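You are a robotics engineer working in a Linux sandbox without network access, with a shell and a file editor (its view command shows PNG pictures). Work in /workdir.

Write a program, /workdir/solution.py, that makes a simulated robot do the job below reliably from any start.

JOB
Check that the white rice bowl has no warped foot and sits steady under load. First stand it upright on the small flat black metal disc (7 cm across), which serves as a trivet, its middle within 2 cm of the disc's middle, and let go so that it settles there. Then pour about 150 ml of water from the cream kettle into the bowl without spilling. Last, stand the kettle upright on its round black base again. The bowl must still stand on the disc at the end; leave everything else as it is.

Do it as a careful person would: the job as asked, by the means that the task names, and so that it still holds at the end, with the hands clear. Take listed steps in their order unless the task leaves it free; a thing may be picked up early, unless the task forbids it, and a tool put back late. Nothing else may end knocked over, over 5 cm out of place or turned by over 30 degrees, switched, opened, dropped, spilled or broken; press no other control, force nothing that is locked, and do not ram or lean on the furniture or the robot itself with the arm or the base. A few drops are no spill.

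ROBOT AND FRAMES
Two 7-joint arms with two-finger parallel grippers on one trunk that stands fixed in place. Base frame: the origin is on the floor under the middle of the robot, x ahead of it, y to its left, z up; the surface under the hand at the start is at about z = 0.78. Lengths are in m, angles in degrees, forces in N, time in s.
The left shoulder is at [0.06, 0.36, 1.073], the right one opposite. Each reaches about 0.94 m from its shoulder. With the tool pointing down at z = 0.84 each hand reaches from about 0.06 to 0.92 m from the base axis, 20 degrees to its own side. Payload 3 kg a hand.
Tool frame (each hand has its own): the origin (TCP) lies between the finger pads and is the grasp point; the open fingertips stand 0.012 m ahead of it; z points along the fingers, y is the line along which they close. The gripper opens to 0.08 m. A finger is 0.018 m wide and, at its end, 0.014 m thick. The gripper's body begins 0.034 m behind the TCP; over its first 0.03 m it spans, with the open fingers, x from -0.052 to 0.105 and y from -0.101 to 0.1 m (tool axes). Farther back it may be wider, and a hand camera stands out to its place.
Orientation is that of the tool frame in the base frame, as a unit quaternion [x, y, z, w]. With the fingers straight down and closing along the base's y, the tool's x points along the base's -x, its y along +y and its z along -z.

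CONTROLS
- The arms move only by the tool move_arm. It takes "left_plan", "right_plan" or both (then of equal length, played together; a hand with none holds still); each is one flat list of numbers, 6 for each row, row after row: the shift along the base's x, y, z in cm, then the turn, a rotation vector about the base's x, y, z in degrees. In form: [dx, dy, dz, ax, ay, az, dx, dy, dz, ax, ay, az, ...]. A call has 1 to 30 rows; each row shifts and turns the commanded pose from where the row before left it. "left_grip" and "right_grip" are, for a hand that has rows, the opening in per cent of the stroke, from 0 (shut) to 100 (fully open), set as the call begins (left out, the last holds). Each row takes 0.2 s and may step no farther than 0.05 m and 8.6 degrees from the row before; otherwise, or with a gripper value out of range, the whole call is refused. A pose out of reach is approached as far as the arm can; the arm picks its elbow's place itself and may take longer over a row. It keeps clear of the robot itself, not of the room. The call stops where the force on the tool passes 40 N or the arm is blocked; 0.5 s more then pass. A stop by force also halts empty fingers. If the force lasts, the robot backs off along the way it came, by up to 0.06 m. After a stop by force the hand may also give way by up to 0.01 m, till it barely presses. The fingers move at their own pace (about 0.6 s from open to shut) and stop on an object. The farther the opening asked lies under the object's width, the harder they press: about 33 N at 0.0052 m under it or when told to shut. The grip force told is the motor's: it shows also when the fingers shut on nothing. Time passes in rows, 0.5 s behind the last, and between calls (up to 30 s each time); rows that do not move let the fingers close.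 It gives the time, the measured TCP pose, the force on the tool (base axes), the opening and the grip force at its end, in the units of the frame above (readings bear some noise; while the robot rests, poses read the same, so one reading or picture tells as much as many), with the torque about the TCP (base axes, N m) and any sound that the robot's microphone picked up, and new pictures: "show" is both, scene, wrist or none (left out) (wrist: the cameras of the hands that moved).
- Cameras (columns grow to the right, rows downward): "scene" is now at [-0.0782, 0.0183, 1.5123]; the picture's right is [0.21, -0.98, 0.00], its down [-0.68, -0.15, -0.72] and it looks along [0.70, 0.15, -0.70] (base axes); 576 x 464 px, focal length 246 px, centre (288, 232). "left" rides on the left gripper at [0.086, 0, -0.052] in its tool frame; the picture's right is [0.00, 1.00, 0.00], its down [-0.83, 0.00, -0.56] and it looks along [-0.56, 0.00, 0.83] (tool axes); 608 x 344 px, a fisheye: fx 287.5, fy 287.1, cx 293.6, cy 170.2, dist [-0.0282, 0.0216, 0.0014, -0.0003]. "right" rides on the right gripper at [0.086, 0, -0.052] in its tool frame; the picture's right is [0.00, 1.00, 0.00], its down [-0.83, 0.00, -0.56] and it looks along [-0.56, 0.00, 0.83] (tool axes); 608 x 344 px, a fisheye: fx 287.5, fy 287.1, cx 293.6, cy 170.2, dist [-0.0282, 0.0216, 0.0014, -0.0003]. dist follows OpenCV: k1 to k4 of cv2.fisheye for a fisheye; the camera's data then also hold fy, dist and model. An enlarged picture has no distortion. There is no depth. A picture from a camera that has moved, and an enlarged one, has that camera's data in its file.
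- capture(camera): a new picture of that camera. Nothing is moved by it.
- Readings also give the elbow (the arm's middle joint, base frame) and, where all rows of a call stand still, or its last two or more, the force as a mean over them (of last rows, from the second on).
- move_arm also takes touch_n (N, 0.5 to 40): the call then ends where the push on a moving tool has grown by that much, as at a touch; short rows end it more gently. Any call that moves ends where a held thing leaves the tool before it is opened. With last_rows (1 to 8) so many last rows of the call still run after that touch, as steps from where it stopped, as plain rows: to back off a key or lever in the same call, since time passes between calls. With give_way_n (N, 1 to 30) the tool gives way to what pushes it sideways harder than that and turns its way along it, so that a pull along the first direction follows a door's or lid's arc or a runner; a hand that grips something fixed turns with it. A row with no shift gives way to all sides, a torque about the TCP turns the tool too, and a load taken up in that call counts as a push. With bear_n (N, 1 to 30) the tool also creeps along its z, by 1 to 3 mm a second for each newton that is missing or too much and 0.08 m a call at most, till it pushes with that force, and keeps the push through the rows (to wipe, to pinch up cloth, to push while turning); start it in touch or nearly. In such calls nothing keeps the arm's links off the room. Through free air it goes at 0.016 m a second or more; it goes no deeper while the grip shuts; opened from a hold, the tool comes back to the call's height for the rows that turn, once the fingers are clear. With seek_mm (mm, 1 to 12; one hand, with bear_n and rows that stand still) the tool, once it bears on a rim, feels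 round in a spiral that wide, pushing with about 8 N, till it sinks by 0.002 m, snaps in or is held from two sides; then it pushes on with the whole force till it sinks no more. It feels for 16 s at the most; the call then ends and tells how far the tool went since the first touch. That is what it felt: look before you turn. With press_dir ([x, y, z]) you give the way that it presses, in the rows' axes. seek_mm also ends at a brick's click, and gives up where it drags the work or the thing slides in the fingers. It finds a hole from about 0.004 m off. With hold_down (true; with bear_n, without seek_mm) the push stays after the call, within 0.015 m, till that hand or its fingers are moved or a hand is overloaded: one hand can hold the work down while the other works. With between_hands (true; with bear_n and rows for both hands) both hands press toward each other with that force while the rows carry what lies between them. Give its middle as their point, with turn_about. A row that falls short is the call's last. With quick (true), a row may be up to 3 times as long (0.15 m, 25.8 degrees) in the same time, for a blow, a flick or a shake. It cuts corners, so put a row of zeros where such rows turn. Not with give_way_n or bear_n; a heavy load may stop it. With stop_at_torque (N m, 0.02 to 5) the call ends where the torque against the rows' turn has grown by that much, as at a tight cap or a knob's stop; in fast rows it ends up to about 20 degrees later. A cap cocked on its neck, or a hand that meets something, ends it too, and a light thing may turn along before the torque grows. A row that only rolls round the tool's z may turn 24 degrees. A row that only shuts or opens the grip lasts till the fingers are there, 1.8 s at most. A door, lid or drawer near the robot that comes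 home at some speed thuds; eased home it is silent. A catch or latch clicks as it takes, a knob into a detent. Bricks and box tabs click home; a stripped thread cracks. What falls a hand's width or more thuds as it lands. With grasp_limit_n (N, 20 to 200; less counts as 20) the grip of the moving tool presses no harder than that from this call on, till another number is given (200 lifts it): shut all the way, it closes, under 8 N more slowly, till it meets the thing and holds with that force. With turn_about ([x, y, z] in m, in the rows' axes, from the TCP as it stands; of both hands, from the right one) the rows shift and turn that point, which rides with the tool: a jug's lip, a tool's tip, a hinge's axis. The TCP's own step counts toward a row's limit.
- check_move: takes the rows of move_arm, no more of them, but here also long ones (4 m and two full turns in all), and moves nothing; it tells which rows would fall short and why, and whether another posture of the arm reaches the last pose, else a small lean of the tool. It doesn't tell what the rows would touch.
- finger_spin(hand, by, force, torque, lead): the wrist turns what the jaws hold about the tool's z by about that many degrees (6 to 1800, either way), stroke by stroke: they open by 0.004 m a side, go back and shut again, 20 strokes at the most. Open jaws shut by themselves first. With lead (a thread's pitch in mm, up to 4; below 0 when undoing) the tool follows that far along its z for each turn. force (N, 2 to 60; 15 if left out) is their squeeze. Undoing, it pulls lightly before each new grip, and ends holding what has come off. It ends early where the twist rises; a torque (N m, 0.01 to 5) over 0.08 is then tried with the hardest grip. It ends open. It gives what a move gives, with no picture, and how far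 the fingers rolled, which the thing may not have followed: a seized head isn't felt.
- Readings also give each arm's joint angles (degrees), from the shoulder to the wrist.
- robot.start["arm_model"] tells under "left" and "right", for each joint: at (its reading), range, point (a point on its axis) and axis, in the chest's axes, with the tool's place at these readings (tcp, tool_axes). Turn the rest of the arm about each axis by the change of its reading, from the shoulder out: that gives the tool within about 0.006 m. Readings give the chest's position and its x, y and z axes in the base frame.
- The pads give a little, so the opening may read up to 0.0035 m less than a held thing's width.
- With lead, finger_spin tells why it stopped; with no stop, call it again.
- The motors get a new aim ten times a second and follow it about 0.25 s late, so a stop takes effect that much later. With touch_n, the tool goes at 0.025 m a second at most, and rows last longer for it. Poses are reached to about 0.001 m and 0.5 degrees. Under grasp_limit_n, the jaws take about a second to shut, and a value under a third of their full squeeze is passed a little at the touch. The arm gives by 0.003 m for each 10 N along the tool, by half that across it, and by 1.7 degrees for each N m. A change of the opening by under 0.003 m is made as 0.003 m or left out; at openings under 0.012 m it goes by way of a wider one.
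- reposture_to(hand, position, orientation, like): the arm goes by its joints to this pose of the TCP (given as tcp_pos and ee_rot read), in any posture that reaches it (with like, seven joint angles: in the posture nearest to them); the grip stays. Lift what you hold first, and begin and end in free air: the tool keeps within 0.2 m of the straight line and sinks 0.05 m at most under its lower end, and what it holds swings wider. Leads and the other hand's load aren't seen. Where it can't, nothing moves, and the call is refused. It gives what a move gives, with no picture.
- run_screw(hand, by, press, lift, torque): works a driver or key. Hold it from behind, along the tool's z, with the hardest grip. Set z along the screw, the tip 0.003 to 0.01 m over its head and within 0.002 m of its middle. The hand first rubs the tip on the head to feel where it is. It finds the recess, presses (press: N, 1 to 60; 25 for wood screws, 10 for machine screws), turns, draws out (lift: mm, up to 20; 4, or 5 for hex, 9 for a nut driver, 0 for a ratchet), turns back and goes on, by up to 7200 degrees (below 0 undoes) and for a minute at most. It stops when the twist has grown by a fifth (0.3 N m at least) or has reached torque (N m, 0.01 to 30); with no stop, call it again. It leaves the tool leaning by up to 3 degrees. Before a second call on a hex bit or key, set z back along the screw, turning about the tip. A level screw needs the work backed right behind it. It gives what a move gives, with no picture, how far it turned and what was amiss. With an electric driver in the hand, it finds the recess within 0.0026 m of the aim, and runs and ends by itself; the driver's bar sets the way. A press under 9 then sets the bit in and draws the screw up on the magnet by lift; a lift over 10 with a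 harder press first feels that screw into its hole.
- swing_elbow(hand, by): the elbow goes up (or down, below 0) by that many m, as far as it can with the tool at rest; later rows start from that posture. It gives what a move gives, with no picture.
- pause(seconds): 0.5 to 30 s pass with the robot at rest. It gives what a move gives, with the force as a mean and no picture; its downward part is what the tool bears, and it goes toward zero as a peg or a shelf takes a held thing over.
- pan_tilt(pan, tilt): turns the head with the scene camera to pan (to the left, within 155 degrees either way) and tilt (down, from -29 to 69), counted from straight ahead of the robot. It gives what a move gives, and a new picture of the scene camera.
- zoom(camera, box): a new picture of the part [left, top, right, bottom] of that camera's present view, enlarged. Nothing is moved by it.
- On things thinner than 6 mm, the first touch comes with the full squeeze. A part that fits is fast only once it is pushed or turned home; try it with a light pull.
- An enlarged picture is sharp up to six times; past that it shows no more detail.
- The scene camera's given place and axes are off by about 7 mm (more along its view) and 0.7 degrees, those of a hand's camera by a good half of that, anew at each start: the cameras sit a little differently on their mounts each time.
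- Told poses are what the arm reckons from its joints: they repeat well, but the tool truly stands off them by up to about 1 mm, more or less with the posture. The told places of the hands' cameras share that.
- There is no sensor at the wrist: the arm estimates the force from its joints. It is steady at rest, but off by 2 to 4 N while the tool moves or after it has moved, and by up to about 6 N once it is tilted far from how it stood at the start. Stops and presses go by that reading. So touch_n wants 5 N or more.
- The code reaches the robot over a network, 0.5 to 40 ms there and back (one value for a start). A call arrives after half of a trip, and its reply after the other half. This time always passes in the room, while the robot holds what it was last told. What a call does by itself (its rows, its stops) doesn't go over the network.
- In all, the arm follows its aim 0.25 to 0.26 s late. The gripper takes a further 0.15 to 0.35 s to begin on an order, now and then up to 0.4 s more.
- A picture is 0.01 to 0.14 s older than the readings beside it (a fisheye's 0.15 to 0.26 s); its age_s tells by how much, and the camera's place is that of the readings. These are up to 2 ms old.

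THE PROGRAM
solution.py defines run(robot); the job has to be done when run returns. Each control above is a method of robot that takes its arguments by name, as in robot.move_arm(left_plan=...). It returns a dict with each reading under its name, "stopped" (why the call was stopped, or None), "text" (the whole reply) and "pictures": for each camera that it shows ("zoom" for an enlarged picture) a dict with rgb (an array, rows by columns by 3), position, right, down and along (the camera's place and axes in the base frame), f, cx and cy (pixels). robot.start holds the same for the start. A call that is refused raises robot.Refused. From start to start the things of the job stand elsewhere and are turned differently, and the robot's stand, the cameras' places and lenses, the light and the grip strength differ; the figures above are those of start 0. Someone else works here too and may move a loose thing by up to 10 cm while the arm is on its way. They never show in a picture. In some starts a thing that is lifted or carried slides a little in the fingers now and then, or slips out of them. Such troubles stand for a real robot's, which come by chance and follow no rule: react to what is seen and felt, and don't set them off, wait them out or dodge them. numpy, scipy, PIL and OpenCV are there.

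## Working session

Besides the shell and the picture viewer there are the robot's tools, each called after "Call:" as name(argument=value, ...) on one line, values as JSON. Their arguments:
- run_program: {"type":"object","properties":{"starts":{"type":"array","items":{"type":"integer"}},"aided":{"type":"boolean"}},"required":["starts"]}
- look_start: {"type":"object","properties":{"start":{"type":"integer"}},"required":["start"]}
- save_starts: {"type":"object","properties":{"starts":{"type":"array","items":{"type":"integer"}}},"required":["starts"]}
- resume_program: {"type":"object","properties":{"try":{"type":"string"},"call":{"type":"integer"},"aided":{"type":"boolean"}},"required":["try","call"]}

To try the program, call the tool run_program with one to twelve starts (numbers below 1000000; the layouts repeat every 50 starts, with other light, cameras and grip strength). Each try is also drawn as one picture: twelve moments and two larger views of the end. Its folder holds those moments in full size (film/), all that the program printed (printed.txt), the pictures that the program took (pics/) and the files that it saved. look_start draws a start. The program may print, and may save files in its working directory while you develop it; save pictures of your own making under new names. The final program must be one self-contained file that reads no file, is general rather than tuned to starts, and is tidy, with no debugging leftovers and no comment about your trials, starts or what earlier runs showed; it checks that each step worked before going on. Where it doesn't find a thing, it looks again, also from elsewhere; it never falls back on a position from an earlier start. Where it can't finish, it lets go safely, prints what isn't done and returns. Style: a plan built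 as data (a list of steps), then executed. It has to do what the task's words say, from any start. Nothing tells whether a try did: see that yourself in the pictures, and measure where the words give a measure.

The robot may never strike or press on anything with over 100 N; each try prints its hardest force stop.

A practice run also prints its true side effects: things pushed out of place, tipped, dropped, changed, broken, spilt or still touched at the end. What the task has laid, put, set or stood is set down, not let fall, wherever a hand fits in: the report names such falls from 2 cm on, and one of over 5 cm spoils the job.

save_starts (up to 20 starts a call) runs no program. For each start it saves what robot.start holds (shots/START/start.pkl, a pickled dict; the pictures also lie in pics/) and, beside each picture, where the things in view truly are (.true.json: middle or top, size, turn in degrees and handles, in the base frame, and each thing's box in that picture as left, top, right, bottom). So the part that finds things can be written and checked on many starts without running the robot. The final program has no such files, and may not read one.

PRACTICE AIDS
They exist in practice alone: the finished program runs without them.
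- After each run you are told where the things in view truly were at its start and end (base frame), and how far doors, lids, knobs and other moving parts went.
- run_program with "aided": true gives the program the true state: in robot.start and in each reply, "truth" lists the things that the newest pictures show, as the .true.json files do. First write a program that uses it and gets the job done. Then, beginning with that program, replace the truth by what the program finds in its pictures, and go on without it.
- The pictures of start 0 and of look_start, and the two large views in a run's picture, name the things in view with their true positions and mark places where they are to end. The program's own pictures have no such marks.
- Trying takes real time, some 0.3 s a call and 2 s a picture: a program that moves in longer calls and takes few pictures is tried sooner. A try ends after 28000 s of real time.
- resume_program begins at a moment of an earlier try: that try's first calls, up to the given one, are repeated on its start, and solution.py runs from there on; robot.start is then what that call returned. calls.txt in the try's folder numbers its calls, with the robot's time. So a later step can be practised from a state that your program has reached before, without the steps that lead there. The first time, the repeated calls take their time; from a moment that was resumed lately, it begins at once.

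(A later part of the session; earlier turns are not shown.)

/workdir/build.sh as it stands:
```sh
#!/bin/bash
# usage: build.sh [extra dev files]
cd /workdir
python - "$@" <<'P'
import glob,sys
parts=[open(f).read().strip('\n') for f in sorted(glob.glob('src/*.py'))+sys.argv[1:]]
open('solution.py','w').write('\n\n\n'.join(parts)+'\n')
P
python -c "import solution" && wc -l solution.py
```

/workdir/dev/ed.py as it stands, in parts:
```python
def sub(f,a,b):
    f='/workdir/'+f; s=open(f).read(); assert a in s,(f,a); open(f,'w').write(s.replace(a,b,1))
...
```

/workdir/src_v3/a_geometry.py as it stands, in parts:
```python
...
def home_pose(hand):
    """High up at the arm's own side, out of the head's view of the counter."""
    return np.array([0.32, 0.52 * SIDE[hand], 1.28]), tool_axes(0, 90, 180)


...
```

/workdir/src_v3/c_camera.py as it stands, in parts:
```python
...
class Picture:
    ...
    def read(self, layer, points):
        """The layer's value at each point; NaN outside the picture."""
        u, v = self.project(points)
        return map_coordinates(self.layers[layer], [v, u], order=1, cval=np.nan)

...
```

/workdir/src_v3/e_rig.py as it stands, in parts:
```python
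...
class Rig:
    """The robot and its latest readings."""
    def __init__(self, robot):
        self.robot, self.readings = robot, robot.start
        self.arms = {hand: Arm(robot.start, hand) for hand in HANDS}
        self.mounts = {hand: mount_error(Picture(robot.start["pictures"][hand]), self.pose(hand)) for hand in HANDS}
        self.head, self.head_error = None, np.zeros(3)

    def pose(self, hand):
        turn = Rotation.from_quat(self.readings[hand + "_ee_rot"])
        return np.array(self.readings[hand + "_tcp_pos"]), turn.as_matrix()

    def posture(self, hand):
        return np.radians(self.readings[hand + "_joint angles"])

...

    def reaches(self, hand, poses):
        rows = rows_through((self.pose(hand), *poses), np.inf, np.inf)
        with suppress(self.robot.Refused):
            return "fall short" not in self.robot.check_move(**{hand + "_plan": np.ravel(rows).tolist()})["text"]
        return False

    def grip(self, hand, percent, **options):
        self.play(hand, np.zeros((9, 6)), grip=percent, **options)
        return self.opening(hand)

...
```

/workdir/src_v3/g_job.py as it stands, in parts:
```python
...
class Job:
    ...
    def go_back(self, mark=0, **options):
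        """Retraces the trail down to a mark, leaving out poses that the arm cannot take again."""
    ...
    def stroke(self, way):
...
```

```bash
cd /workdir; cat src/g_job.py
```

```text
# ---------------------------------------------------------------- the job

HEAD_POSES = [(5, 45), (25, 50), (-15, 50), (5, 62)]
LONGEST_STROKE = 38
DRY_DIP, LAST_DIP = 64, 106                     # the hand's dips between which the kettle pours
# Where to stop pouring for 150 ml: a pool looks smaller while it first fills, and larger while it is topped up.
FIRST_LEVEL, LAST_LEVEL = 135, 163
LEAST_ML = 138
ATTEMPTS = 12


class Job:
    """The steps of the job. Each checks its own result and raises Trouble if it is not there."""

    def __init__(self, robot):
        self.rig = Rig(robot)
        self.scene = SimpleNamespace()  # where the things were last seen
        self.hand = self.way = None     # the working hand, and its way with the bowl or the kettle
        self.trail = []                 # that hand's poses since it left its home pose
        self.load, self.mark = None, 0  # what it holds, and how long the trail was when it took that
        self.hang = None                # the pose of the held kettle in the tool frame
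        self.tilts = []                 # the kettle's tilt at each pose of the trail
        self.handled = False            # whether the bowl has been lifted
        self.placed = False             # whether it stands well on the disc
        self.water = 0.0                # the ml in it
        self.seated = True              # whether the kettle stands well on its base

    # ------------------------------------------------------------ there and back

    def go(self, *poses, **options):
        for pose in poses:
            self.trail.append(self.rig.pose(self.hand))
            self.rig.move(self.hand, pose, **options)

    def feel_for(self, pose, name):
        self.trail.append(self.rig.pose(self.hand))
        touched = self.rig.move(self.hand, pose, step=0.01, touch_n=8)
        if touched and np.linalg.norm(self.rig.pose(self.hand)[0] - pose[0]) > 0.006:
            raise Trouble(f"the hand touched something on its way to the {name}")

    def go_back(self, mark=0, **options):
        """Retraces the trail down to a mark, leaving out poses that the arm cannot take again."""
        while back := self.trail[mark:]:
            try:
                self.rig.move(self.hand, *back[::-1], **options)
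                del self.trail[mark:]
            except Trouble as trouble:
                nearest = np.argmin([unlike(self.rig.pose(self.hand), pose) for pose in back])
                del self.trail[mark + nearest:]
                if not isinstance(trouble, OutOfReach):
                    raise

    def let_go(self):
        """Sets down what the hand holds, where it came from, and takes the hand home."""
        if self.load == "kettle":
            self.lower_kettle()
        elif self.load == "bowl":
            if self.rig.opening(self.hand) > 0.002:
                self.go_back(self.mark, step=0.02, turn=4)
                self.lower_bowl(raised(self.rig.pose(self.hand), -CARRY_HEIGHT - 0.005))
            self.release_bowl()
        else:
            self.rig.grip(self.hand, 60)
        self.go_back()

    # ------------------------------------------------------------ looking round

    def clear_view(self):
        for hand in HANDS:
            p, home = self.rig.pose(hand)[0], home_pose(hand)
            if apart(p, home[0]) > 0.02:
                self.rig.move(hand, (np.array([0.38, p[1], home[0][2]]), home[1]), home, step=0.04)

    def survey(self):
        """Finds the things with the head, which turns elsewhere while one of them is missing."""
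        rig, scene = self.rig, self.scene
        for pan, down in HEAD_POSES:
            rig.turn_head(pan, down)
            view = Overview(rig.head)
            self.placed = self.placed and self.bowl_stands()
            if not self.placed:
                disc = self.find(view, "disc", TABLE)
                bowl = self.find(view, "bowl", TABLE + (0 if disc else DISC_HEIGHT), tip=12 * self.handled)
                covered = bowl and self.handled and apart(bowl[0], scene.disc) < 0.11
                if not bowl or not (disc or covered):
                    continue
                scene.bowl, scene.disc = bowl[0], at_height((disc or bowl)[0], TABLE)
            kettle = self.find(view, "kettle", SEAT, yaws=range(0, 360, 60), turn=35)
            if kettle:
                self.note_kettle(kettle)
                scene.urn, scene.clutter, scene.eye = next(view.candidates("urn")), view.clutter(), rig.head.eye
                return
        raise Trouble("the bowl, the disc or the kettle is not to be seen")

    def find(self, view, name, z, **freedom):
        """The pose of a thing at the first likely place that a close look bears out."""
        for place in view.candidates(name):
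            with suppress(Trouble):
                return self.rig.spot(name, at_height(place, z), 0.04, **freedom)
        return None

    def bowl_stands(self):
        """Whether the head still sees the bowl where it was stood on the disc."""
        with suppress(Trouble):
            return apart(self.rig.spot("bowl", self.scene.bowl, 0.02, tip=10)[0], self.scene.bowl) < 0.012
        return False

    def bowl_picture(self):
        return self.rig.zoom(self.scene.bowl + 0.04 * UP, 0.1)

    def bowl_by_head(self, reach):
        """The pose of the bowl on the disc, with its distance from its size."""
        return locate("bowl", self.bowl_picture(), self.scene.bowl, reach, depth=HEAD_DEPTH, tip=10)

    def note_kettle(self, pose):
        self.scene.kettle, self.scene.spout = pose[0], bearing(pose[1][:, 0])

    def look_at_kettle(self, reach, turn):
        """Finds the standing kettle anew with the hand's camera, and returns the picture."""
        picture = self.rig.look(self.hand)
        self.note_kettle(locate("kettle", picture, self.scene.kettle, reach, 0.6, yaw=self.scene.spout, turn=turn))
        return picture

    # ------------------------------------------------------------ the bowl

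    def crossing_price(self, way):
        """What it costs to carry the bowl across the disc to the place where the hand looks for it."""
        toward_camera = tool_axes(way.last_yaw, PINCH_DIP, way.roll)[..., 0]
        return 0.1 * (1 + toward_camera @ unit(self.scene.bowl - self.scene.disc))

    def pick_bowl(self):
        """Looks at the bowl twice on the way in, pinches its wall and lifts it."""
        rig, scene = self.rig, self.scene
        choices = [{"hand": hand, "roll": roll} for hand in HANDS for roll in (90, -90)]
        way = self.way = best_way(rig, scene, bowl_route, choices, BOWL_BOUNDS, price=self.crossing_price)
        hand = self.hand = way.hand
        pinch = pinch_pose(scene.bowl, way.yaw, way.roll)
        wall = pinch[0] - scene.bowl
        self.go(raised(pinch, 0.2), backed(pinch, 0.11), grip=50)
        error = locate("bowl", rig.look(hand), scene.bowl, 0.06, tip=12 * self.handled)[0] - scene.bowl
        self.go(backed(pinch_pose(scene.bowl + error, way.yaw, way.roll), 0.045))
        foot, axes = locate("bowl", rig.look(hand), scene.bowl + error, 0.015, depth=0.015, tip=12)
        rig.true_head(at_height(error, 0))
        scene.bowl, scene.disc = foot + axes @ wall - wall, scene.disc + at_height(error, 0)
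        self.feel_for(pinch_pose(scene.bowl, way.yaw, way.roll), "bowl")
        if not 0.002 < rig.grip(hand, 0) < 0.012:
            raise Trouble("the fingers missed the bowl's wall")
        self.load, self.mark, self.handled = "bowl", len(self.trail), True
        rig.move(hand, *bowl_route(scene, way)["lift"].poses, step=0.01)

    def bowl_in_fingers(self, picture):
        if self.rig.opening(self.hand) < 0.002:
            raise Trouble("the bowl has slipped out of the fingers")
        return held_bowl(picture, self.rig.pose(self.hand), self.way.roll)

    def carry_bowl(self):
        """Brings the bowl beside the disc. The hand goes higher by as much as the bowl slides down in it."""
        for place, axes in bowl_route(self.scene, self.way)["carry"].poses:
            foot = self.bowl_in_fingers(self.rig.look(self.hand))[0]
            here = raised(self.rig.pose(self.hand), TABLE + CARRY_HEIGHT - foot[2])
            self.go(here, (at_height(place, here[0][2]), axes), step=0.02, turn=4)

    def place_bowl(self):
        """Sets the bowl down on the disc by touch, lets go and looks how it has settled."""
        rig, scene, hand = self.rig, self.scene, self.hand
        picture = rig.look(hand)
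        scene.disc = locate("disc", picture, scene.disc, 0.06, visible=0.7)[0]
        self.go(self.over_disc(picture), step=0.012, turn=3)
        over = self.over_disc(rig.look(hand))
        self.go(over, step=0.012, turn=3)
        height = self.lower_bowl(raised(over, -CARRY_HEIGHT))
        self.release_bowl()
        scene.bowl, axes = locate("bowl", rig.look(hand), scene.disc + DISC_HEIGHT * UP, 0.025, depth=0.02, tip=15)
        if apart(scene.bowl, scene.disc) > 0.012 or tilt(axes) > 10 or height < 0.006:
            raise Trouble("the bowl does not stand well on the disc")
        self.go_back()
        rig.true_head(scene.bowl - self.bowl_by_head(0.03)[0])
        self.placed = True

    def over_disc(self, picture):
        """The tool's pose that holds the bowl level over the disc, however it hangs in the fingers."""
        p, R = self.rig.pose(self.hand)
        foot, axes = self.bowl_in_fingers(picture)
        level = swing(axes[:, 2], UP)
        return at_height(self.scene.disc, TABLE + CARRY_HEIGHT) + level @ (p - foot), level @ R

    def lower_bowl(self, down):
        """Lowers the bowl till it bears on something. Tells how far above the aim that was."""
        self.rig.move(self.hand, down, step=0.003, touch_n=5)
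        return self.rig.pose(self.hand)[0][2] - down[0][2]

    def release_bowl(self):
        rig, hand = self.rig, self.hand
        there = rig.pose(hand)
        rig.grip(hand, 40)
        self.load = None
        self.trail[1:] = [raised(there, 0.2)]
        rig.move(hand, backed(there, 0.04), step=0.012)
        rig.move(hand, backed(there, 0.11))

    def check_bowl(self):
        if not self.placed:
            raise Trouble("the bowl has left its place on the disc")

    # ------------------------------------------------------------ turning the kettle

    def turning_price(self, way):
        """What it costs to turn the kettle, on its base and in the air."""
        twist = np.abs(wrap(way.spout - self.scene.spout)) * (1 if self.seated else 100)
        return 0.001 * (twist + np.abs(way.wait_yaw - way.spout) + np.abs(way.last_turn))

    def plan_pouring(self):
        self.way = best_way(self.rig, self.scene, kettle_route, [{"hand": hand} for hand in HANDS],
                            {"spout": (-60, 60), **KETTLE_BOUNDS}, (160, 12), self.turning_price)

    def next_stroke(self):
        """How far to turn the kettle next; 0 once it stands as planned."""
        left = wrap(self.way.spout - self.scene.spout)
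        return np.sign(left) * min(abs(left) + 1, LONGEST_STROKE) if abs(left) > 3 and self.seated else 0

    def turn_kettle(self):
        """The knob may slip in the fingers, so the hand looks at the kettle after each stroke."""
        scene = self.scene
        for _ in range(10):
            if not self.next_stroke():
                return
            choices = [{"hand": hand, "by": self.next_stroke()} for hand in HANDS]
            way = best_way(self.rig, scene, twist_route, choices, TWIST_BOUNDS)
            self.hand = way.hand
            self.go(stroke_route(scene, way, scene.spout)["approach"].poses[0], grip=60)
            self.look_at_kettle(0.04, 15)
            for _ in range(4):
                way.by = self.next_stroke()
                if way.by:
                    self.stroke(way)
            self.go_back()
        raise Trouble("the kettle does not turn on its base")

    def stroke(self, way):
        rig, scene, hand = self.rig, self.scene, self.hand
        self.go(stroke_route(scene, way, scene.spout)["approach"].poses[-1])
        self.look_at_kettle(0.012, 0)
        legs = stroke_route(scene, way, scene.spout)
        knob, *arc = legs["turn"].poses
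        self.feel_for(knob, "lid's knob")
        if not 0.015 < rig.grip(hand, 0) < 0.03:
            raise Trouble("the fingers missed the lid's knob")
        self.trail[1:] = legs["leave"].poses[::-1]
        rig.move(hand, *arc, turn=4)
        rig.grip(hand, 60)
        self.go_back(1)
        scene.spout += way.by / 2
        self.look_at_kettle(0.015, abs(way.by) / 2 + 8)

    # ------------------------------------------------------------ pouring

    def plan_again(self):
        """Fits the way to the kettle as it now stands, and looks at bowl and base while nothing hides them."""
        self.check_bowl()
        rig, scene = self.rig, self.scene
        self.way = best_way(rig, scene, kettle_route, [{"hand": self.way.hand, "spout": scene.spout}],
                            KETTLE_BOUNDS, (120, 8), self.turning_price, guess=self.way)
        scene.bowl_by_head, scene.base_by_head = self.bowl_by_head(0.015), rig.spot("base", scene.kettle, 0.03)[0]

    def lift_kettle(self):
        """Shuts the fingers behind the handle, so that its bar is caught however weak their grip is."""
        rig, scene = self.rig, self.scene
        hand = self.hand = self.way.hand
        self.go(*kettle_route(scene, self.way)["approach"].poses, grip=70)
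        self.look_at_kettle(0.04, 15)
        self.go(backed(hook_pose(scene.kettle, scene.spout), HOOK_BACK))
        scene.base = locate("base", self.look_at_kettle(0.012, 6), scene.kettle, 0.03, visible=0.6)[0]
        self.way.spout = scene.spout
        self.feel_for(hook_pose(scene.kettle, scene.spout), "handle")
        rig.grip(hand, 0, grasp_limit_n=20, give_way_n=6)
        if rig.grip(hand, 0, grasp_limit_n=200) > 0.004:
            raise Trouble("the fingers did not shut behind the handle")
        self.load, self.mark, self.seated = "kettle", len(self.trail), False
        wedged = rig.pose(hand)[0], tool_axes(scene.spout, -WEDGED)
        rig.move(hand, wedged, raised(wedged, 0.04), step=0.006, turn=1.5)
        self.look_at_load()
        rig.move(hand, kettle_route(scene, self.way)["lift"].poses[-1], step=0.02, turn=3)

    def look_at_load(self, picture=None, quick=False):
        """Notes how the kettle hangs. If it has slid far it would swing freely, and must be taken anew."""
        self.hang = held_kettle(picture or self.rig.look(self.hand), self.rig.pose(self.hand), quick)
        if slide_of(self.hang) > 0.02:
            raise Trouble("the kettle has slid in the hand")

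    def kettle_axes(self):
        return self.rig.pose(self.hand)[1] @ self.hang[1]

    def carry_kettle(self):
        """Brings the lip over the bowl, and makes sure that the bowl has not stirred meanwhile."""
        self.go(*kettle_route(self.scene, self.way)["carry"].poses, step=0.02, turn=3)
        self.look_at_load()
        self.tip(35, step=0.02, turn=3)
        self.tip(46, step=0.015, turn=2)
        foot, axes = self.scene.bowl_by_head
        match = fit(self.bowl_picture(), bowl_model, lambda dx, dy: (foot + vectors(dx, dy, 0.0), axes), [0.002] * 2)
        accepted("bowl", match, 0.7)

    def tip(self, dip, **pace):
        """Tips the hand with the kettle's lip over the bowl, and sees how the kettle hangs then."""
        rig, hand = self.rig, self.hand
        del self.tilts[len(self.trail):]
        self.tilts += [tilt(self.kettle_axes())] * (len(self.trail) + 1 - len(self.tilts))
        self.go(pour_pose(self.scene.bowl, self.way.wait_yaw + self.way.last_turn, dip, self.hang),
                show="wrist", **pace)
        self.look_at_load(rig.picture(hand), quick=True)

    def gauge(self):
        return water_in(self.bowl_picture(), self.scene.bowl_by_head)

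    def pour(self):
        """Pours, tips back, measures the still pool, and tops it up if it is short."""
        dry_dip = DRY_DIP
        for _ in range(4):
            self.pour_to(np.clip(self.water + 45, FIRST_LEVEL, LAST_LEVEL), dry_dip)
            dry_dip = dip_of(self.rig.pose(self.hand)[1]) - 2
            dry = np.flatnonzero(np.array(self.tilts) < tilt(self.kettle_axes()) - 5)
            self.go_back(max([self.mark + 2, *dry]), step=0.02, turn=3.5)
            self.rig.rest(4)
            self.look_at_load(quick=True)
            self.water = self.gauge()
            if self.water >= LEAST_ML:
                return
        raise Trouble(f"only {self.water:.0f} ml are in the bowl")

    def pour_to(self, level, dry_dip):
        """Tips the kettle on whenever the water runs too slowly, till the pool is about to reach the level.
        Up to dry_dip no water is expected."""
        rig, hand = self.rig, self.hand
        flow, settled = 0, True
        for _ in range(150):
            dip, missing, then = dip_of(rig.pose(hand)[1]), level - self.water, rig.readings["t"]
            if flow >= missing or dip > LAST_DIP:
                return
            if flow > missing / 6 or not settled:
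                settled = True
                rig.rest(0.5)
            else:
                settled = self.water == 0 or dip < dry_dip - 3
                self.tip(dip + np.clip(max(dry_dip - dip, missing / 45), 0.8, 3), step=0.01, turn=1.5)
            lapse = rig.readings["t"] - then
            water = self.gauge() or self.water + flow * lapse
            flow, self.water = (flow + (water - self.water) / lapse) / 2, water

    # ------------------------------------------------------------ putting the kettle back

    def return_kettle(self):
        """Looks whether the base has been moved, sets the kettle on it and checks its seat."""
        rig, scene = self.rig, self.scene
        if len(self.trail) > self.mark + 1:
            self.go_back(self.mark + 1, step=0.02, turn=3.5)
            with suppress(Trouble):
                shift = rig.spot("base", scene.base_by_head, 0.11)[0] - scene.base_by_head
                if np.linalg.norm(shift) > 0.004:
                    scene.base = scene.base + shift
        self.lower_kettle()
        scene.kettle = scene.base
        picture = self.look_at_kettle(0.02, 8)
        if apart(scene.kettle, locate("base", picture, scene.base, 0.02, visible=0.6)[0]) > 0.008:
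            raise Trouble("the kettle does not stand well on its base")
        self.seated = True
        self.go_back()

    def lower_kettle(self):
        """Stands the held kettle on its base, lets go and backs off."""
        rig, hand, scene = self.rig, self.hand, self.scene
        self.go_back(self.mark, step=0.02, turn=3)
        for height, pace in ((0.02, {"step": 0.012}), (-0.015, {"step": 0.003, "touch_n": 12})):
            self.hang = usual_hang(0)
            with suppress(Trouble):
                self.look_at_load()
            R = swing(self.kettle_axes()[:, 2], UP) @ rig.pose(hand)[1]
            p = scene.base + height * UP - R @ self.hang[0]
            rig.move(hand, (at_height(p, max(p[2], rig.pose(hand)[0][2] - 0.05)), R), (p, R), turn=2, **pace)
        hook = rig.pose(hand)[0], tool_axes(scene.spout, 0)
        rig.move(hand, hook, turn=1.5)
        rig.grip(hand, 70)
        self.load = None
        del self.trail[self.mark - 1:]
        rig.move(hand, backed(hook, HOOK_BACK), step=0.012)


# ---------------------------------------------------------------- the plan

def always(job):
    return True


def hand_out(job):
    return bool(job.trail)


def bowl_astray(job):
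    return not job.placed


def water_short(job):
    return job.water < LEAST_ML


def kettle_astray(job):
    return not job.seated


def kettle_wanted(job):
    return water_short(job) or kettle_astray(job)


LET_GO = ("let go and take the hand back", Job.let_go, hand_out)
PLAN = [  # what is to be done, how, and when it is still needed
    LET_GO,
    ("clear the view of the counter", Job.clear_view, always),
    ("find the things", Job.survey, bowl_astray),
    ("pick up the bowl", Job.pick_bowl, bowl_astray),
    ("carry the bowl to the disc", Job.carry_bowl, bowl_astray),
    ("stand the bowl on the disc", Job.place_bowl, bowl_astray),
    ("look at the things again", Job.survey, always),
    ("check that the bowl stands on the disc", Job.check_bowl, always),
    ("choose a hand and a way for the kettle", Job.plan_pouring, kettle_wanted),
    ("turn the kettle's handle toward that hand", Job.turn_kettle, kettle_wanted),
    ("look at the turned kettle", Job.survey, kettle_wanted),
    ("fit the way to the turned kettle", Job.plan_again, kettle_wanted),
    ("lift the kettle", Job.lift_kettle, kettle_wanted),
    ("carry the kettle to the bowl", Job.carry_kettle, water_short),
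    ("pour 150 ml into the bowl", Job.pour, water_short),
    ("stand the kettle on its base", Job.return_kettle, kettle_astray),
    ("look at the result", Job.survey, always),
    ("check that the bowl still stands on the disc", Job.check_bowl, always),
]
GOALS = [("standing the bowl on the disc", bowl_astray), ("pouring 150 ml into the bowl", water_short),
         ("standing the kettle on its base", kettle_astray), ("taking the hand clear", hand_out)]


def carry_out(job, plan):
    """Runs the steps that are still needed. Tells whether all of them worked."""
    for name, step, needed in plan:
        try:
            if needed(job):
                step(job)
        except (Trouble, job.rig.robot.Refused) as trouble:
            print(f"Could not {name}: {trouble}.")
            return False
    return True


def run(robot):
    job = Job(robot)
    if any(carry_out(job, PLAN) for _ in range(ATTEMPTS)):
        print(f"Done: the bowl stands on the disc with about {job.water:.0f} ml, the kettle on its base.")
    else:
        carry_out(job, [LET_GO])
        print("Not done:", "; ".join(goal for goal, missed in GOALS if missed(job)) or "the last check")
```

```bash
cd /workdir; cat dev/plan8.py; cat dev/shim.py; cat dev/ed.py; ls runs | tail -20; ls dev
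```

```text
exec(open('/workdir/dev/v0.py').read())
import types,json
s_=open('/workdir/dev/plan3.py').read(); exec(s_[s_.index('def scene_of'):s_.index('def visible')])
s_=open('/workdir/dev/plan7.py').read(); exec(s_[s_.index('def explain'):s_.index('for s in map')])
def load(f):
    d=json.load(open(f[:-4]+'.json')); d['rgb']=cv2.imread(f)[:,:,::-1]; return Picture(d)
def margin_of(rig,sc,route,w):
    other=OTHER[w.hand]; room=KEEP_OUT+[post(sc.urn,0.16,TABLE+0.44),*rig.arms[other].obstacles(rig.posture(other))]
    t=Trial(rig.arms[w.hand],rig.posture(w.hand),1)
    for leg in route(sc,w).values(): t.through(leg.poses,leg.shape,room+leg.obstacles)
    return t.margin[0],t.cost[0]
# ---- development shim: logs pictures, fits and truth
import pickle, sys, time
class Spy:
    def __init__(s, robot): s.r=robot; s.n=0; s.start=robot.start; s.Refused=robot.Refused; s.T={}; s.last=robot.start; s.log=[]; s.job=None; s.free={'rice bowl':1,'kettle':1}; s.note(robot.start)
    def note(s, rep):
        if 'left_tcp_pos' in rep: s.last=rep
        if s.job and s.job.load: s.free[{'bowl':'rice bowl','kettle':'kettle'}[s.job.load]]=0
        for t in rep.get('truth') or []:
            if 'centre' not in t or t['name']=='mug': continue
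            n=t['name']; old=s.T.get(n)
            if old and n in ('rice bowl','burner cap','kettle base','sponge') and s.free.get(n,1) and np.linalg.norm(np.subtract(t['centre'],old['centre']))>0.006:
                print('MOVED',n,old['centre'],t['centre'],'call',s.n,'t',s.last['t'],np.round([np.linalg.norm(np.subtract(s.last[h+'_tcp_pos'],t['centre'])) for h in HANDS],2))
            if n=='rice bowl' and s.job and s.job.load!='bowl': s.free[n]=1
            s.T[n]=t
    def __getattr__(s, name):
        def call(**k):
            rep=getattr(s.r,name)(**k); s.n+=1
            s.note(rep)
            if rep.get('sound'): print('SOUND',s.n,rep['sound'])
            if rep.get('stopped') and 'as was asked' not in rep['stopped']: print('STOP',s.n,rep['stopped'])
            if name=='move_arm' and 'out of reach' in rep['text']: print('SHORT',s.n,[l[:200] for l in rep['text'].split('\n') if 'out of reach' in l],[rep[h+'_joint angles'] for h in HANDS if h+'_plan' in k])
            if k.get('touch_n')==12: print('seat',rep['stopped'] and 'touch',[rep[h+'_ft_force'][2] for h in HANDS if h+'_plan' in k],end='; ')
            return rep
        return call
def record(tag,pic,**k):
    if not hasattr(pic,'rec'): pic.rec=dict(pic.data); pic.rec['rgb']=np.asarray(pic.data['rgb'])
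    f=sys._getframe(2); names=[]
    while f: names.append(f.f_code.co_name); f=f.f_back
    line='/'.join(n for n in names[::-1] if hasattr(Job,n))
    SPY.log.append(dict(tag=tag,line=line,pic=pic.rec,eye=pic.eye,axes=pic.axes,T=dict(SPY.T),call=SPY.n,rd={k:v for k,v in SPY.last.items() if k not in('pictures','truth','text','arm_model')},**k))
_fit=fit
def fit(picture,model,pose,spans,*a):
    r=_fit(picture,model,pose,spans,*a)
    if model is not pads_model: record(model.__name__[:-6],picture,result=r,guess=pose(*np.zeros(len(spans))),spans=list(spans))
    return r
_water=water_in
def water_in(picture,bowl):
    v=None
    try: v=_water(picture,bowl); return v
    finally: record('water',picture,result=v,guess=bowl)
_best=best_way
def best_way(rig,scene,route,*a,**k):
    r=_best(rig,scene,route,*a,**k); NOTES.append((SPY.n,route.__name__,r.hand,np.round([v for n,v in vars(r).items() if n!='hand'],2).tolist())); return r
NOTES=[]
_init=Job.__init__
def _new(self,robot): _init(self,robot); SPY.job=self
Job.__init__=_new
def _timed(name,step):
    def f(job):
        NOTES.append((SPY.n,step.__name__,SPY.last['t']))
        if step.__name__==globals().get('STOP_AT'): raise SystemExit
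        return step(job)
    return f
PLAN=[(n,_timed(n,s),w) for n,s,w in PLAN]
_run=run
def run(robot):
    global SPY
    SPY=Spy(robot)
    try: _run(SPY)
    except SystemExit: pass
    finally:
        pickle.dump(dict(log=SPY.log,notes=NOTES,T=SPY.T,start={k:v for k,v in robot.start.items()}),open('log.pkl','wb')); print('end t',SPY.last['t'],'calls',SPY.n)
def sub(f,a,b):
    f='/workdir/'+f; s=open(f).read(); assert a in s,(f,a); open(f,'w').write(s.replace(a,b,1))
def between(f,a,b,new):
    f='/workdir/'+f; s=open(f).read(); i=s.index(a); j=s.index(b,i) if b else len(s); open(f,'w').write(s[:i]+new+s[j:])
A,B,C,D,E,F,G='src/a_geometry.py src/b_arm.py src/c_camera.py src/d_things.py src/e_rig.py src/f_routes.py src/g_job.py'.split()
042_start44
043_start44
044_start44
045_start44
046_start102
046_start121
046_start44
047_start123
047_start137
047_start94
048_start153
048_start170
049_start170
049_start181
050_start45
050_start46
050_start47
050_start48
050_start49
052_start45
__pycache__
an.py
bf.py
cam.py
cb.py
e1.py
e2.py
e3.py
e4.py
e5.py
e6.py
e7.py
e8.py
e9.py
ed.py
h1.py
hb.py
hk.py
k1.py
k2.py
kf.py
kin.py
kp.py
ks.py
layouts.py
lib.py
logs.py
mkx.py
mont.py
plan1.py
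plan2.py
plan3.py
plan4.py
plan5.py
plan6.py
plan7.py
plan8.py
proto.py
rep.py
s2.py
s3.py
shape.py
shim.py
summ.py
sv.py
tw.py
unused.py
v0.py
v1.py
v2.py
w0.py
w1.py
w2.py
x1.py
x10.py
x11.py
x12.py
x2.py
x3.py
x4.py
x5.py
x6.py
x7.py
x8.py
x9.py
```

```bash
cd /workdir; ls runs/050_start45; cat runs/050_start45/printed.txt; head -c 3000 runs/050_start45/calls.txt
```

```text
calls.txt
film
film.png
pics
printed.txt
solution.py
Could not pick up the bowl: the bowl is not where it should be.
Could not turn the kettle's handle toward that hand: no arm has a free way.
Could not turn the kettle's handle toward that hand: no arm has a free way.
Could not turn the kettle's handle toward that hand: no arm has a free way.
Could not turn the kettle's handle toward that hand: no arm has a free way.
Could not turn the kettle's handle toward that hand: no arm has a free way.
Could not turn the kettle's handle toward that hand: no arm has a free way.
Could not turn the kettle's handle toward that hand: no arm has a free way.
Done: the bowl stands on the disc with about 144 ml, the kettle on its base.
1 3.6 s move_arm
2 7.3 s move_arm
3 8.5 s pan_tilt
4 8.6 s zoom
5 8.7 s zoom
6 8.9 s zoom
7 10.6 s check_move
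8 10.9 s check_move
9 11.3 s check_move
10 11.8 s check_move
11 17.1 s move_arm
12 19.2 s move_arm
13 20.1 s move_arm
14 21.4 s move_arm
15 22.3 s move_arm
16 25.1 s move_arm
17 31.2 s move_arm
18 32.2 s pan_tilt
19 32.3 s zoom
20 32.4 s zoom
21 32.6 s zoom
22 34.2 s check_move
23 34.6 s check_move
24 35.0 s check_move
25 35.4 s check_move
26 40.2 s move_arm
27 41.5 s move_arm
28 42.4 s move_arm
29 43.7 s move_arm
30 44.6 s move_arm
31 47.2 s move_arm
32 50.1 s move_arm
33 51.5 s move_arm
34 52.5 s move_arm
35 53.5 s move_arm
36 55.6 s move_arm
37 56.6 s move_arm
38 57.6 s move_arm
39 59.7 s move_arm
40 60.7 s move_arm
41 62.5 s move_arm
42 63.5 s move_arm
43 64.5 s move_arm
44 66.9 s move_arm
45 69.7 s move_arm
46 71.0 s move_arm
47 72.4 s move_arm
48 73.3 s move_arm
49 80.3 s move_arm
50 80.3 s zoom
51 81.6 s pan_tilt
52 81.7 s zoom
53 82.0 s zoom
54 88.9 s check_move
55 93.8 s check_move
56 95.3 s check_move
57 95.8 s check_move
58 97.5 s check_move
59 98.0 s check_move
60 99.7 s check_move
61 100.2 s check_move
62 101.8 s check_move
63 102.3 s check_move
64 103.5 s pan_tilt
65 103.5 s zoom
66 103.8 s zoom
67 110.8 s check_move
68 116.2 s check_move
69 117.9 s check_move
70 118.5 s check_move
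71 120.2 s check_move
72 120.8 s check_move
73 122.4 s check_move
74 123.0 s check_move
75 124.8 s check_move
76 125.4 s check_move
77 126.5 s pan_tilt
78 126.5 s zoom
79 126.9 s zoom
80 134.1 s check_move
81 139.9 s check_move
82 141.5 s check_move
83 142.1 s check_move
84 143.8 s check_move
85 144.3 s check_move
86 145.9 s check_move
87 146.4 s check_move
88 148.0 s check_move
89 148.6 s check_move
90 149.7 s pan_tilt
91 149.8 s zoom
92 150.1 s zoom
93 157.3 s check_move
94 163.1 s check_move
95 164.8 s check_move
96 165.4 s check_move
97 167.2 s check_move
98 167.8 s check_move
99 169.5 s check_move
100 170.1 s check_move
101 171.8 s check_move
102 172.4 s check_move
103 173.5 s pan_tilt
104 173.5 s zoom
105 173.9 s zoom
106 181.1 s check_move
107 186.7 s check_move
108 188.2 s check_move
109 188.9 s check_move
110 190.5 s check_move
111 191.1 s check_move
112 192.8 s check_move
113 193.4 s check_move
114 195.0 s check_move
115 195.6 s check_move
116 196.7 s pan_tilt
117 196.8 s zoom
118 197.1 s zoom
119 203.7 s check_move
120 209.2 s check_move
121 210.9 s check_move
122 211.6 s check_move
123 213.3 s check_move
124 213.9 s check_move
125 215.4 s check_move
126 216.0 s check_move
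127 217.7 s check_move
128 218.2 s check_move
129 219.3 s pan_tilt
130 219.4 s zoom
131 219.7 s zoom
132 226.7 s check_move
133 231.9 s check_move
134 237.8 s check_move
135 243.7 s check_move
136 245.4 s check_move
137 246.0 s check_move
138 247.8 s check_move
139 248.4 s check_move
140 250.0 s check_move
141 250.6 s check_move
142 252.3 s check_move
143 252.9 s check_move
144 254.0 s pan_tilt
145 254.0 s zoom
146 254.4 s zoom
147 261.4 s check_move
148 266.8 s check
```

```bash
cd /workdir; cat dev/x12.py; cat dev/x10.py | head -40; python - <<'P'
exec(open('dev/ed.py').read())
sub(E,'''        self.head, self.head_error = None, np.zeros(3)
''','''        self.head, self.head_error = None, np.zeros(3)
        self.home_postures = {}
''')
sub(E,'''    def reaches(self, hand, poses):''','''    def straighten(self, hand):
        """An arm's joints drift over an errand. Gives the arm at home the posture that it first had there."""
        usual = self.home_postures.setdefault(hand, self.posture(hand))
        if np.abs(self.posture(hand) - usual).max() > np.radians(12):
            p, R = home_pose(hand)
            with suppress(self.robot.Refused):
                self.readings = self.robot.reposture_to(hand=hand, position=p.tolist(), like=np.degrees(usual).tolist(),
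                                                        orientation=Rotation.from_matrix(R).as_quat().tolist())

    def reaches(self, hand, poses):''')
sub(G,'''    def let_go(self):''','''    def go_home(self):
        self.go_back()
        self.rig.straighten(self.hand)

    def let_go(self):''')
sub(G,'''            self.rig.grip(self.hand, 60)
        self.go_back()
''','''            self.rig.grip(self.hand, 60)
        self.go_home()
''')
sub(G,'''home, step=0.04)
''','''home, step=0.04)
            self.rig.straighten(hand)
''')
sub(G,'''on the disc")
        self.go_back()
''','''on the disc")
        self.go_home()
''')
sub(G,'''                    self.stroke(way)
            self.go_back()
''','''                    self.stroke(way)
            self.go_home()
''')
P
awk 'length>120' src/*.py
cat > dev/x13.py <<'P'
_st=Rig.straighten
def straighten(self,hand):
    a=np.degrees(self.posture(hand)).round(); t=self.readings['t']; _st(self,hand); b=np.degrees(self.posture(hand)).round()
    if (a!=b).any(): print('straighten',hand,a,b,self.pose(hand)[0].round(3),round(self.readings['t']-t,1),self.readings['stopped'])
    else: print('kept',hand,a)
Rig.straighten=straighten
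STOP_AT='lift_kettle'
P
./build.sh dev/x13.py dev/shim.py
```

```text
def run(robot):
    rig=Rig.__new__(Rig); rig.robot=robot; rig.readings=robot.pause(seconds=0.5); h='right'
    print(rig.readings['right_joint angles'],rig.pose(h)[0])
    sc=SimpleNamespace(kettle=np.array([0.79,-0.274,0.796]),spout=90,clutter=None); shown=0
    for dip in (58,64,70,76,82,88):
        out=''
        for yaw in range(-70,11,10):
            poses=[p for leg in twist_route(sc,SimpleNamespace(hand=h,by=-38,yaw=yaw,dip=dip)).values() for p in leg.poses]
            rows=rows_through((rig.pose(h),*poses),np.inf,np.inf)
            try: t=robot.check_move(right_plan=np.ravel(rows).tolist())['text']
            except robot.Refused as x: t='REFUSED '+str(x)
            out+=' R' if 'REFUSED' in t else ' x' if 'fall short' in t else ' .'
            if ('fall short' in t or 'REFUSED' in t) and shown<3 and dip>=76 and yaw>=-50: shown+=1; print(yaw,dip,t[:700])
        print(dip,out)
# fault injection: the bowl hangs 18 mm lower in the fingers
STOP_AT='plan_pouring'
_feel=Job.feel_for
def feel_for(self,pose,name):
    return _feel(self,raised(pose,0.018) if name=='bowl' else pose,name)
Job.feel_for=feel_for
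1393 solution.py
```

Call:
run_program(starts=[45,95,121])

```text
start 45: the program ran to its end; ended at 177 s after 88 calls; force stops 0; side effects: none; picture: runs/053_start45/film.png
truly, at the start (base frame, m): rice bowl middle [0.545, 0.036, 0.812], turned -126.0 degrees; burner cap middle [0.344, 0.268, 0.788], turned -35.0 degrees; kettle middle [0.79, -0.305, 0.894], turned -90.0 degrees; sponge middle [0.53, -0.3, 0.795]; urn tap lever middle [0.535, -0.56, 0.953], turned to 0.0 degrees (shut 0.0, open 60.0); kettle lid middle [0.791, -0.277, 0.995], turned to -0.0 degrees (shut 0.0, open 82.0); urn lid middle [0.691, -0.56, 1.187], turned -90.0 degrees; microwave power dial middle [0.59, 0.547, 0.974], turned to 180.0 degrees (shut 0.0, open 180.0); mug middle [0.713, 0.21, 0.828], turned -80.0 degrees; kettle switch middle [0.693, -0.329, 0.818], turned to -0.0 degrees (shut 0.0, open 14.0); urn heat dial middle [0.582, -0.5, 0.831], turned to 180.0 degrees (shut 180.0, open 0.0); mug middle [0.849, 0.209, 0.828], turned -92.0 degrees; microwave timer dial middle [0.59, 0.547, 0.877], turned to -0.0 degrees (shut 0.0, open 300.0); urn middle [0.665, -0.56, 0.975], turned -90.0 degrees
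truly, at the end (base frame, m): rice bowl middle [0.348, 0.269, 0.828], turned -134.0 degrees; burner cap middle [0.344, 0.268, 0.788], turned -35.0 degrees; kettle middle [0.777, -0.247, 0.894], turned 125.0 degrees; urn lid middle [0.691, -0.56, 1.187], turned -90.0 degrees; urn tap lever middle [0.535, -0.56, 0.953], turned to 0.0 degrees (shut 0.0, open 60.0); microwave power dial middle [0.59, 0.547, 0.974], turned to 180.0 degrees (shut 0.0, open 180.0)
truly, parts that move: urn tap lever turns from 0 (shut) to 60 (open) degrees: 0 at the start, 0 to 0 on the way, 0 at the end; kettle lid turns from 0 (shut) to 82 (open) degrees: -0 at the start, -0 to 2.4 on the way, -0 at the end; microwave power dial turns from 0 (shut) to 180 (open) degrees: 180 at the start, 180 to 180 on the way, 180 at the end; kettle switch turns from 0 (shut) to 14 (open) degrees: -0 at the start, -0 to -0 on the way, 0 at the end; urn heat dial turns from 180 (shut) to 0 (open) degrees: 180 at the start, 180 to 180 on the way, 180 at the end; microwave timer dial turns from 0 (shut) to 300 (open) degrees: -0 at the start, -0 to -0 on the way, -0 at the end
kept left [  3. -47. -20. 126. -14.  99. -13.]
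kept right [ -1. -46. -18. 126. -13.  99. -15.]
straighten right [ 47. -66. -34. 123. -34. 115.  16.] [ -2. -46. -17. 126. -13.  99. -16.] [ 0.32 -0.52  1.28] 2.1 None
kept right [  9. -49. -23. 126. -17. 100. -10.]
end t 171.5 calls 88

start 95: the program ran to its end; ended at 175 s after 86 calls; force stops 0; side effects: none; picture: runs/053_start95/film.png
truly, at the start (base frame, m): rice bowl middle [0.545, 0.036, 0.812], turned -126.0 degrees; burner cap middle [0.344, 0.268, 0.788], turned -35.0 degrees; kettle middle [0.79, -0.305, 0.894], turned -90.0 degrees; kettle lid middle [0.791, -0.277, 0.995], turned to -0.0 degrees (shut 0.0, open 82.0); urn lid middle [0.691, -0.56, 1.187], turned -90.0 degrees; kettle switch middle [0.693, -0.329, 0.818], turned to -0.0 degrees (shut 0.0, open 14.0); urn tap lever middle [0.535, -0.56, 0.953], turned to 0.0 degrees (shut 0.0, open 60.0); mug middle [0.713, 0.21, 0.828], turned -80.0 degrees; sponge middle [0.53, -0.3, 0.795]; urn heat dial middle [0.582, -0.5, 0.831], turned to 180.0 degrees (shut 180.0, open 0.0); microwave power dial middle [0.59, 0.547, 0.974], turned to 180.0 degrees (shut 0.0, open 180.0); urn middle [0.665, -0.56, 0.975], turned -90.0 degrees; kettle base middle [0.79, -0.274, 0.791], turned -90.0 degrees; mug middle [0.849, 0.209, 0.828], turned -92.0 degrees; mug middle [0.846, 0.085, 0.828], turned -103.0 degrees; microwave timer dial middle [0.59, 0.547, 0.877], turned to -0.0 degrees (shut 0.0, open 300.0)
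truly, at the end (base frame, m): rice bowl middle [0.35, 0.271, 0.828], turned -135.0 degrees; burner cap middle [0.344, 0.268, 0.788], turned -35.0 degrees; kettle middle [0.771, -0.254, 0.894], turned 125.0 degrees; urn lid middle [0.691, -0.56, 1.187], turned -90.0 degrees; urn tap lever middle [0.535, -0.56, 0.953], turned to 0.0 degrees (shut 0.0, open 60.0); microwave power dial middle [0.59, 0.547, 0.974], turned to 180.0 degrees (shut 0.0, open 180.0)
truly, parts that move: kettle lid turns from 0 (shut) to 82 (open) degrees: -0 at the start, -0 to 1.8 on the way, -0 at the end; kettle switch turns from 0 (shut) to 14 (open) degrees: -0 at the start, -0 to -0 on the way, 0 at the end; urn tap lever turns from 0 (shut) to 60 (open) degrees: 0 at the start, 0 to 0 on the way, 0 at the end; urn heat dial turns from 180 (shut) to 0 (open) degrees: 180 at the start, 180 to 180 on the way, 180 at the end; microwave power dial turns from 0 (shut) to 180 (open) degrees: 180 at the start, 180 to 180 on the way, 180 at the end; microwave timer dial turns from 0 (shut) to 300 (open) degrees: -0 at the start, -0 to -0 on the way, -0 at the end
kept left [  4. -47. -20. 126. -15. 100. -13.]
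kept right [ -1. -46. -18. 126. -13.  99. -16.]
straighten right [ 48. -67. -34. 123. -35. 116.  16.] [ -2. -46. -17. 126. -12.  98. -16.] [ 0.32 -0.52  1.28] 2.1 None
kept right [  2. -47. -19. 126. -14. 100. -14.]
end t 169.3 calls 86

start 121: the program ran to its end; ended at 264 s after 135 calls; force stops 0; side effects: none; picture: runs/053_start121/film.png
truly, at the start (base frame, m): rice bowl middle [0.638, -0.031, 0.812], turned -56.0 degrees; burner cap middle [0.419, -0.148, 0.788], turned -13.0 degrees; kettle middle [0.79, -0.299, 0.894], turned -90.0 degrees; urn tap lever middle [0.535, -0.56, 0.953], turned to 0.0 degrees (shut 0.0, open 60.0); sponge middle [0.53, -0.3, 0.795]; urn heat dial middle [0.582, -0.5, 0.831], turned to 180.0 degrees (shut 180.0, open 0.0); urn lid middle [0.691, -0.56, 1.187], turned -90.0 degrees; kettle switch middle [0.693, -0.323, 0.818], turned to -0.0 degrees (shut 0.0, open 14.0); tea towel middle [0.371, -0.603, 0.781], its own corners [[0.291, -0.45, 0.782], [0.289, -0.746, 0.781], [0.442, -0.753, 0.781], [0.444, -0.457, 0.782]], 100% lying open; kettle lid middle [0.791, -0.271, 0.995], turned to -0.0 degrees (shut 0.0, open 82.0); urn middle [0.665, -0.56, 0.975], turned -90.0 degrees; tea table right drawer middle [0.416, -0.48, 0.666], slid to 0.0 (shut 0.0, open 0.32)
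truly, at the end (base frame, m): rice bowl middle [0.42, -0.152, 0.828], turned -94.0 degrees; burner cap middle [0.419, -0.148, 0.788], turned -13.0 degrees; kettle middle [0.781, -0.25, 0.894], turned 124.0 degrees; urn lid middle [0.691, -0.56, 1.187], turned -90.0 degrees; urn tap lever middle [0.535, -0.56, 0.953], turned to 0.0 degrees (shut 0.0, open 60.0); microwave power dial middle [0.59, 0.547, 0.974], turned to 180.0 degrees (shut 0.0, open 180.0)
truly, parts that move: urn tap lever turns from 0 (shut) to 60 (open) degrees: 0 at the start, 0 to 0 on the way, 0 at the end; urn heat dial turns from 180 (shut) to 0 (open) degrees: 180 at the start, 180 to 180 on the way, 180 at the end; kettle switch turns from 0 (shut) to 14 (open) degrees: -0 at the start, -0 to -0 on the way, 0 at the end; kettle lid turns from 0 (shut) to 82 (open) degrees: -0 at the start, -0 to 2.5 on the way, -0 at the end; tea table right drawer slides from 0 (shut) to 320 (open) mm: 0 at the start, 0 to 0 on the way, 0 at the end; microwave power dial turns from 0 (shut) to 180 (open) degrees: 180 at the start, 180 to 180 on the way, 180 at the end
kept left [ 24. -54. -29. 124. -24. 105.  -0.]
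kept right [ -6. -45. -15. 126. -10.  98. -18.]
straighten right [ 14. -50. -25. 125. -19. 102.  -6.] [ -6. -45. -15. 126. -10.  98. -18.] [ 0.32 -0.52  1.28] 1.3 None
kept right [  1. -46. -19. 126. -13.  99. -14.]
straighten right [  8. -48. -22. 125. -17. 101. -10.] [ -6. -45. -15. 126. -11.  98. -18.] [ 0.32 -0.52  1.28] 1.1 None
kept right [ -7. -45. -14. 126. -10.  98. -19.]
end t 257.9 calls 135
```

```bash
cd /workdir; cat dev/plan6.py; echo ------; cat dev/plan7.py; echo -----; cat dev/v0.py; echo ----; sed -n '/def scene_of/,/def visible/p' dev/plan3.py; ls shots | tr '\n' ' '
```

```text
exec(open('/workdir/dev/v0.py').read())
import types
s_=open('/workdir/dev/plan3.py').read(); exec(s_[s_.index('def scene_of'):s_.index('def visible')])
def seg(a,b,c):
    a,b,c=(np.array(x[:2]) for x in(a,b,c)); t=np.clip((c-a)@(b-a)/((b-a)@(b-a)),0,1); return np.linalg.norm(a+t*(b-a)-c)
for s in map(int,sys.argv[1:]):
    rig,L,sc=scene_of(s); rig.reaches=lambda *a:True; sc.bowl=at_height(L['B'],TABLE); out='%2d %s %s'%(s,L['B'][:2].round(2),L['D'][:2].round(2))
    job=types.SimpleNamespace(scene=sc)
    for price in (lambda w:0, lambda w:Job.crossing_price(job,w)):
        t0=time.time()
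        w=best_way(rig,sc,bowl_route,[{"hand":h,"roll":r} for h in HANDS for r in(90,-90)],BOWL_BOUNDS,price=price)
        legs=bowl_route(sc,w); wall,ax=pinch_pose(np.zeros(3),0,w.roll)
        c=[p-R@ax.T@wall for p,R in legs['lift'].poses+legs['carry'].poses]
        other=OTHER[w.hand]; room=KEEP_OUT+[post(sc.urn,0.16,TABLE+0.44),*rig.arms[other].obstacles(rig.posture(other))]
        t=Trial(rig.arms[w.hand],rig.posture(w.hand),1)
        for leg in legs.values(): t.through(leg.poses,leg.shape,room+leg.obstacles)
        out+=' | %s%4d y%4.0f>%4.0f m%3.0f c%.2f pass %2.0f minx %.2f'%(w.hand[0],w.roll,w.yaw,w.last_yaw,1000*t.margin[0],t.cost[0],1000*min(seg(c[0],c[1],sc.disc),seg(c[1],c[2],sc.disc)),min(x[0] for x in c))
    print(out,flush=True)
------
exec(open('/workdir/dev/v0.py').read())
import types
s_=open('/workdir/dev/plan3.py').read(); exec(s_[s_.index('def scene_of'):s_.index('def visible')])
def explain(rig,sc,route,w):
    other=OTHER[w.hand]; room=KEEP_OUT+[post(sc.urn,0.16,TABLE+0.44),*rig.arms[other].obstacles(rig.posture(other))]
    arm=rig.arms[w.hand]; q=rig.posture(w.hand)[None]; print(w); print('wall micro neck urn other other2 | counter clutter kettle lid')
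    for name,leg in route(sc,w).items():
        for pose in leg.poses:
            track,miss=arm.glide(q,pose); q=track[-1]; c,r=arm.balls(track[1:],leg.shape)
            G=[(d(c)-r).min(0)[0] for d in room+leg.obstacles]
            print(name,' '.join('%d(%d)'%(1000*g.min(),g.argmin()) for g in G),'miss %.1f'%(1000*miss[0]),'room %.0f'%np.degrees(np.minimum(track[1:]-arm.low,arm.high-track[1:]).min()),'slack %.0f'%(1000*(arm.span-np.linalg.norm(c[:,:,10]-arm.points[1],axis=-1).max())))
for s in map(int,sys.argv[1:]):
    rig,L,sc=scene_of(s); rig.reaches=lambda *a:True; sc.bowl=at_height(L['B'],TABLE); print(s,L['B'],L['D'],L['K'],L['U'],L['T'].get('mug'))
    job=types.SimpleNamespace(scene=sc)
    w=best_way(rig,sc,bowl_route,[{"hand":h,"roll":r} for h in HANDS for r in(90,-90)],BOWL_BOUNDS,price=lambda w:Job.crossing_price(job,w))
    explain(rig,sc,bowl_route,w)
-----
import sys,pickle,glob,time; sys.path.insert(0,'/workdir/dev')
exec('\n\n'.join(open(f).read() for f in sorted(glob.glob('/workdir/src/*.py'))))
from layouts import layout
from mont import mont
from logs import log
np.set_printoptions(precision=4,suppress=True,linewidth=200)
def start(s): return pickle.load(open(f'/workdir/shots/{s}/start.pkl','rb'))
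def tool(st,h): return np.array(st[h+'_tcp_pos']),Rotation.from_quat(st[h+'_ee_rot']).as_matrix()
def overlay(pic,model,p,R,scale=2,crop=True):
    im=cv2.resize(np.asarray(pic.data['rgb'])[:,:,::-1],None,fx=scale,fy=scale,interpolation=cv2.INTER_CUBIC); U=[]
    for (pts,n),layer,step in model((pic.eye-p)@R):
        u,v=pic.project(p+pts@R.T)
        for a,b in zip(u,v):
            c=(int(round((a+.5)*scale*16-8)),int(round((b+.5)*scale*16-8))); cv2.circle(im,c,16,(0,0,255) if layer=='bright' else (0,200,0),-1,cv2.LINE_AA,4); U.append((a,b))
    if crop:
        U=np.array(U)*scale; lo=np.maximum(U.min(0)-15,0).astype(int); hi=(U.max(0)+15).astype(int); im=im[lo[1]:hi[1],lo[0]:hi[0]]
    return im
ALL=list(range(40))+list(range(51,90,2))
def entries(run):
    G=log(run); st=G['start']; M={h:mount_error(Picture(st['pictures'][h]),tool(st,h)) for h in HANDS}
    for e in G['log']:
        e['run']=run; e['hand']=None; sh=0
        if e['pic'].get('model')=='fisheye':
            e['hand']=h=min(HANDS,key=lambda h:np.linalg.norm(np.subtract(e['rd'][h+'_tcp_pos'],e['pic']['position']))); e['tool']=tool(e['rd'],h); sh=e['tool'][1]@M[h]
        e['P']=Picture(e['pic'],sh); T=e['T']; k=T['kettle']
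        e['K']=at_height(np.array(k['handles'][0])-0.125*heading(k['yaw']),SEAT); e['spout']=wrap(k['yaw']+180)
        e['B']=np.array(T['rice bowl']['centre']); e['D']=at_height(T['burner cap']['centre'],TABLE)
    return G['log']
def fitsq(im,w=460,h=340):
    s=min(w/im.shape[1],h/im.shape[0]); return cv2.resize(im,None,fx=s,fy=s,interpolation=cv2.INTER_AREA)
----
def scene_of(s):
    st=pickle.load(open(f'/workdir/shots/{s}/start.pkl','rb')); L=layout(s)
    arms={h:Arm(st,h) for h in HANDS}; q={}
    for h in HANDS:
        q0=np.radians(st[h+'_joint angles'])[None]; hp=home_pose(h)
        q0=arms[h].glide(q0,(np.array([0.38,st[h+'_tcp_pos'][1],1.28]),hp[1]))[0][-1]; q[h]=arms[h].glide(q0,hp)[0][-1,0]
    rig=types.SimpleNamespace(arms=arms,posture=lambda h:q[h])
    mug=L['T'].get('mug'); mugs=[post(mug['centre'],0.055,0.875)] if mug else []
    mugs.append(block((0.83,L['K'][1]+0.2,0),(2,2,0.875))); mugs.append(post(L['off']+[0.43,0.72],0.11,0.85))
    return rig,L,types.SimpleNamespace(bowl=at_height(L['D'],TABLE+0.016),disc=at_height(L['D'],TABLE),kettle=L['K'],spout=90,urn=L['U'],eye=np.array(st['pictures']['scene']['position']),clutter=lambda p:np.min([m(p) for m in mugs],0))
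def visible(rig,sc,a):
0 1 10 11 12 13 14 15 16 17 18 19 2 20 21 22 23 24 25 26 27 28 29 3 30 31 32 33 34 35 36 37 38 39 4 40 41 42 43 44 45 46 47 48 49 5 51 53 55 57 59 6 61 63 65 67 69 7 71 73 75 77 79 8 81 83 85 87 89 9 
```

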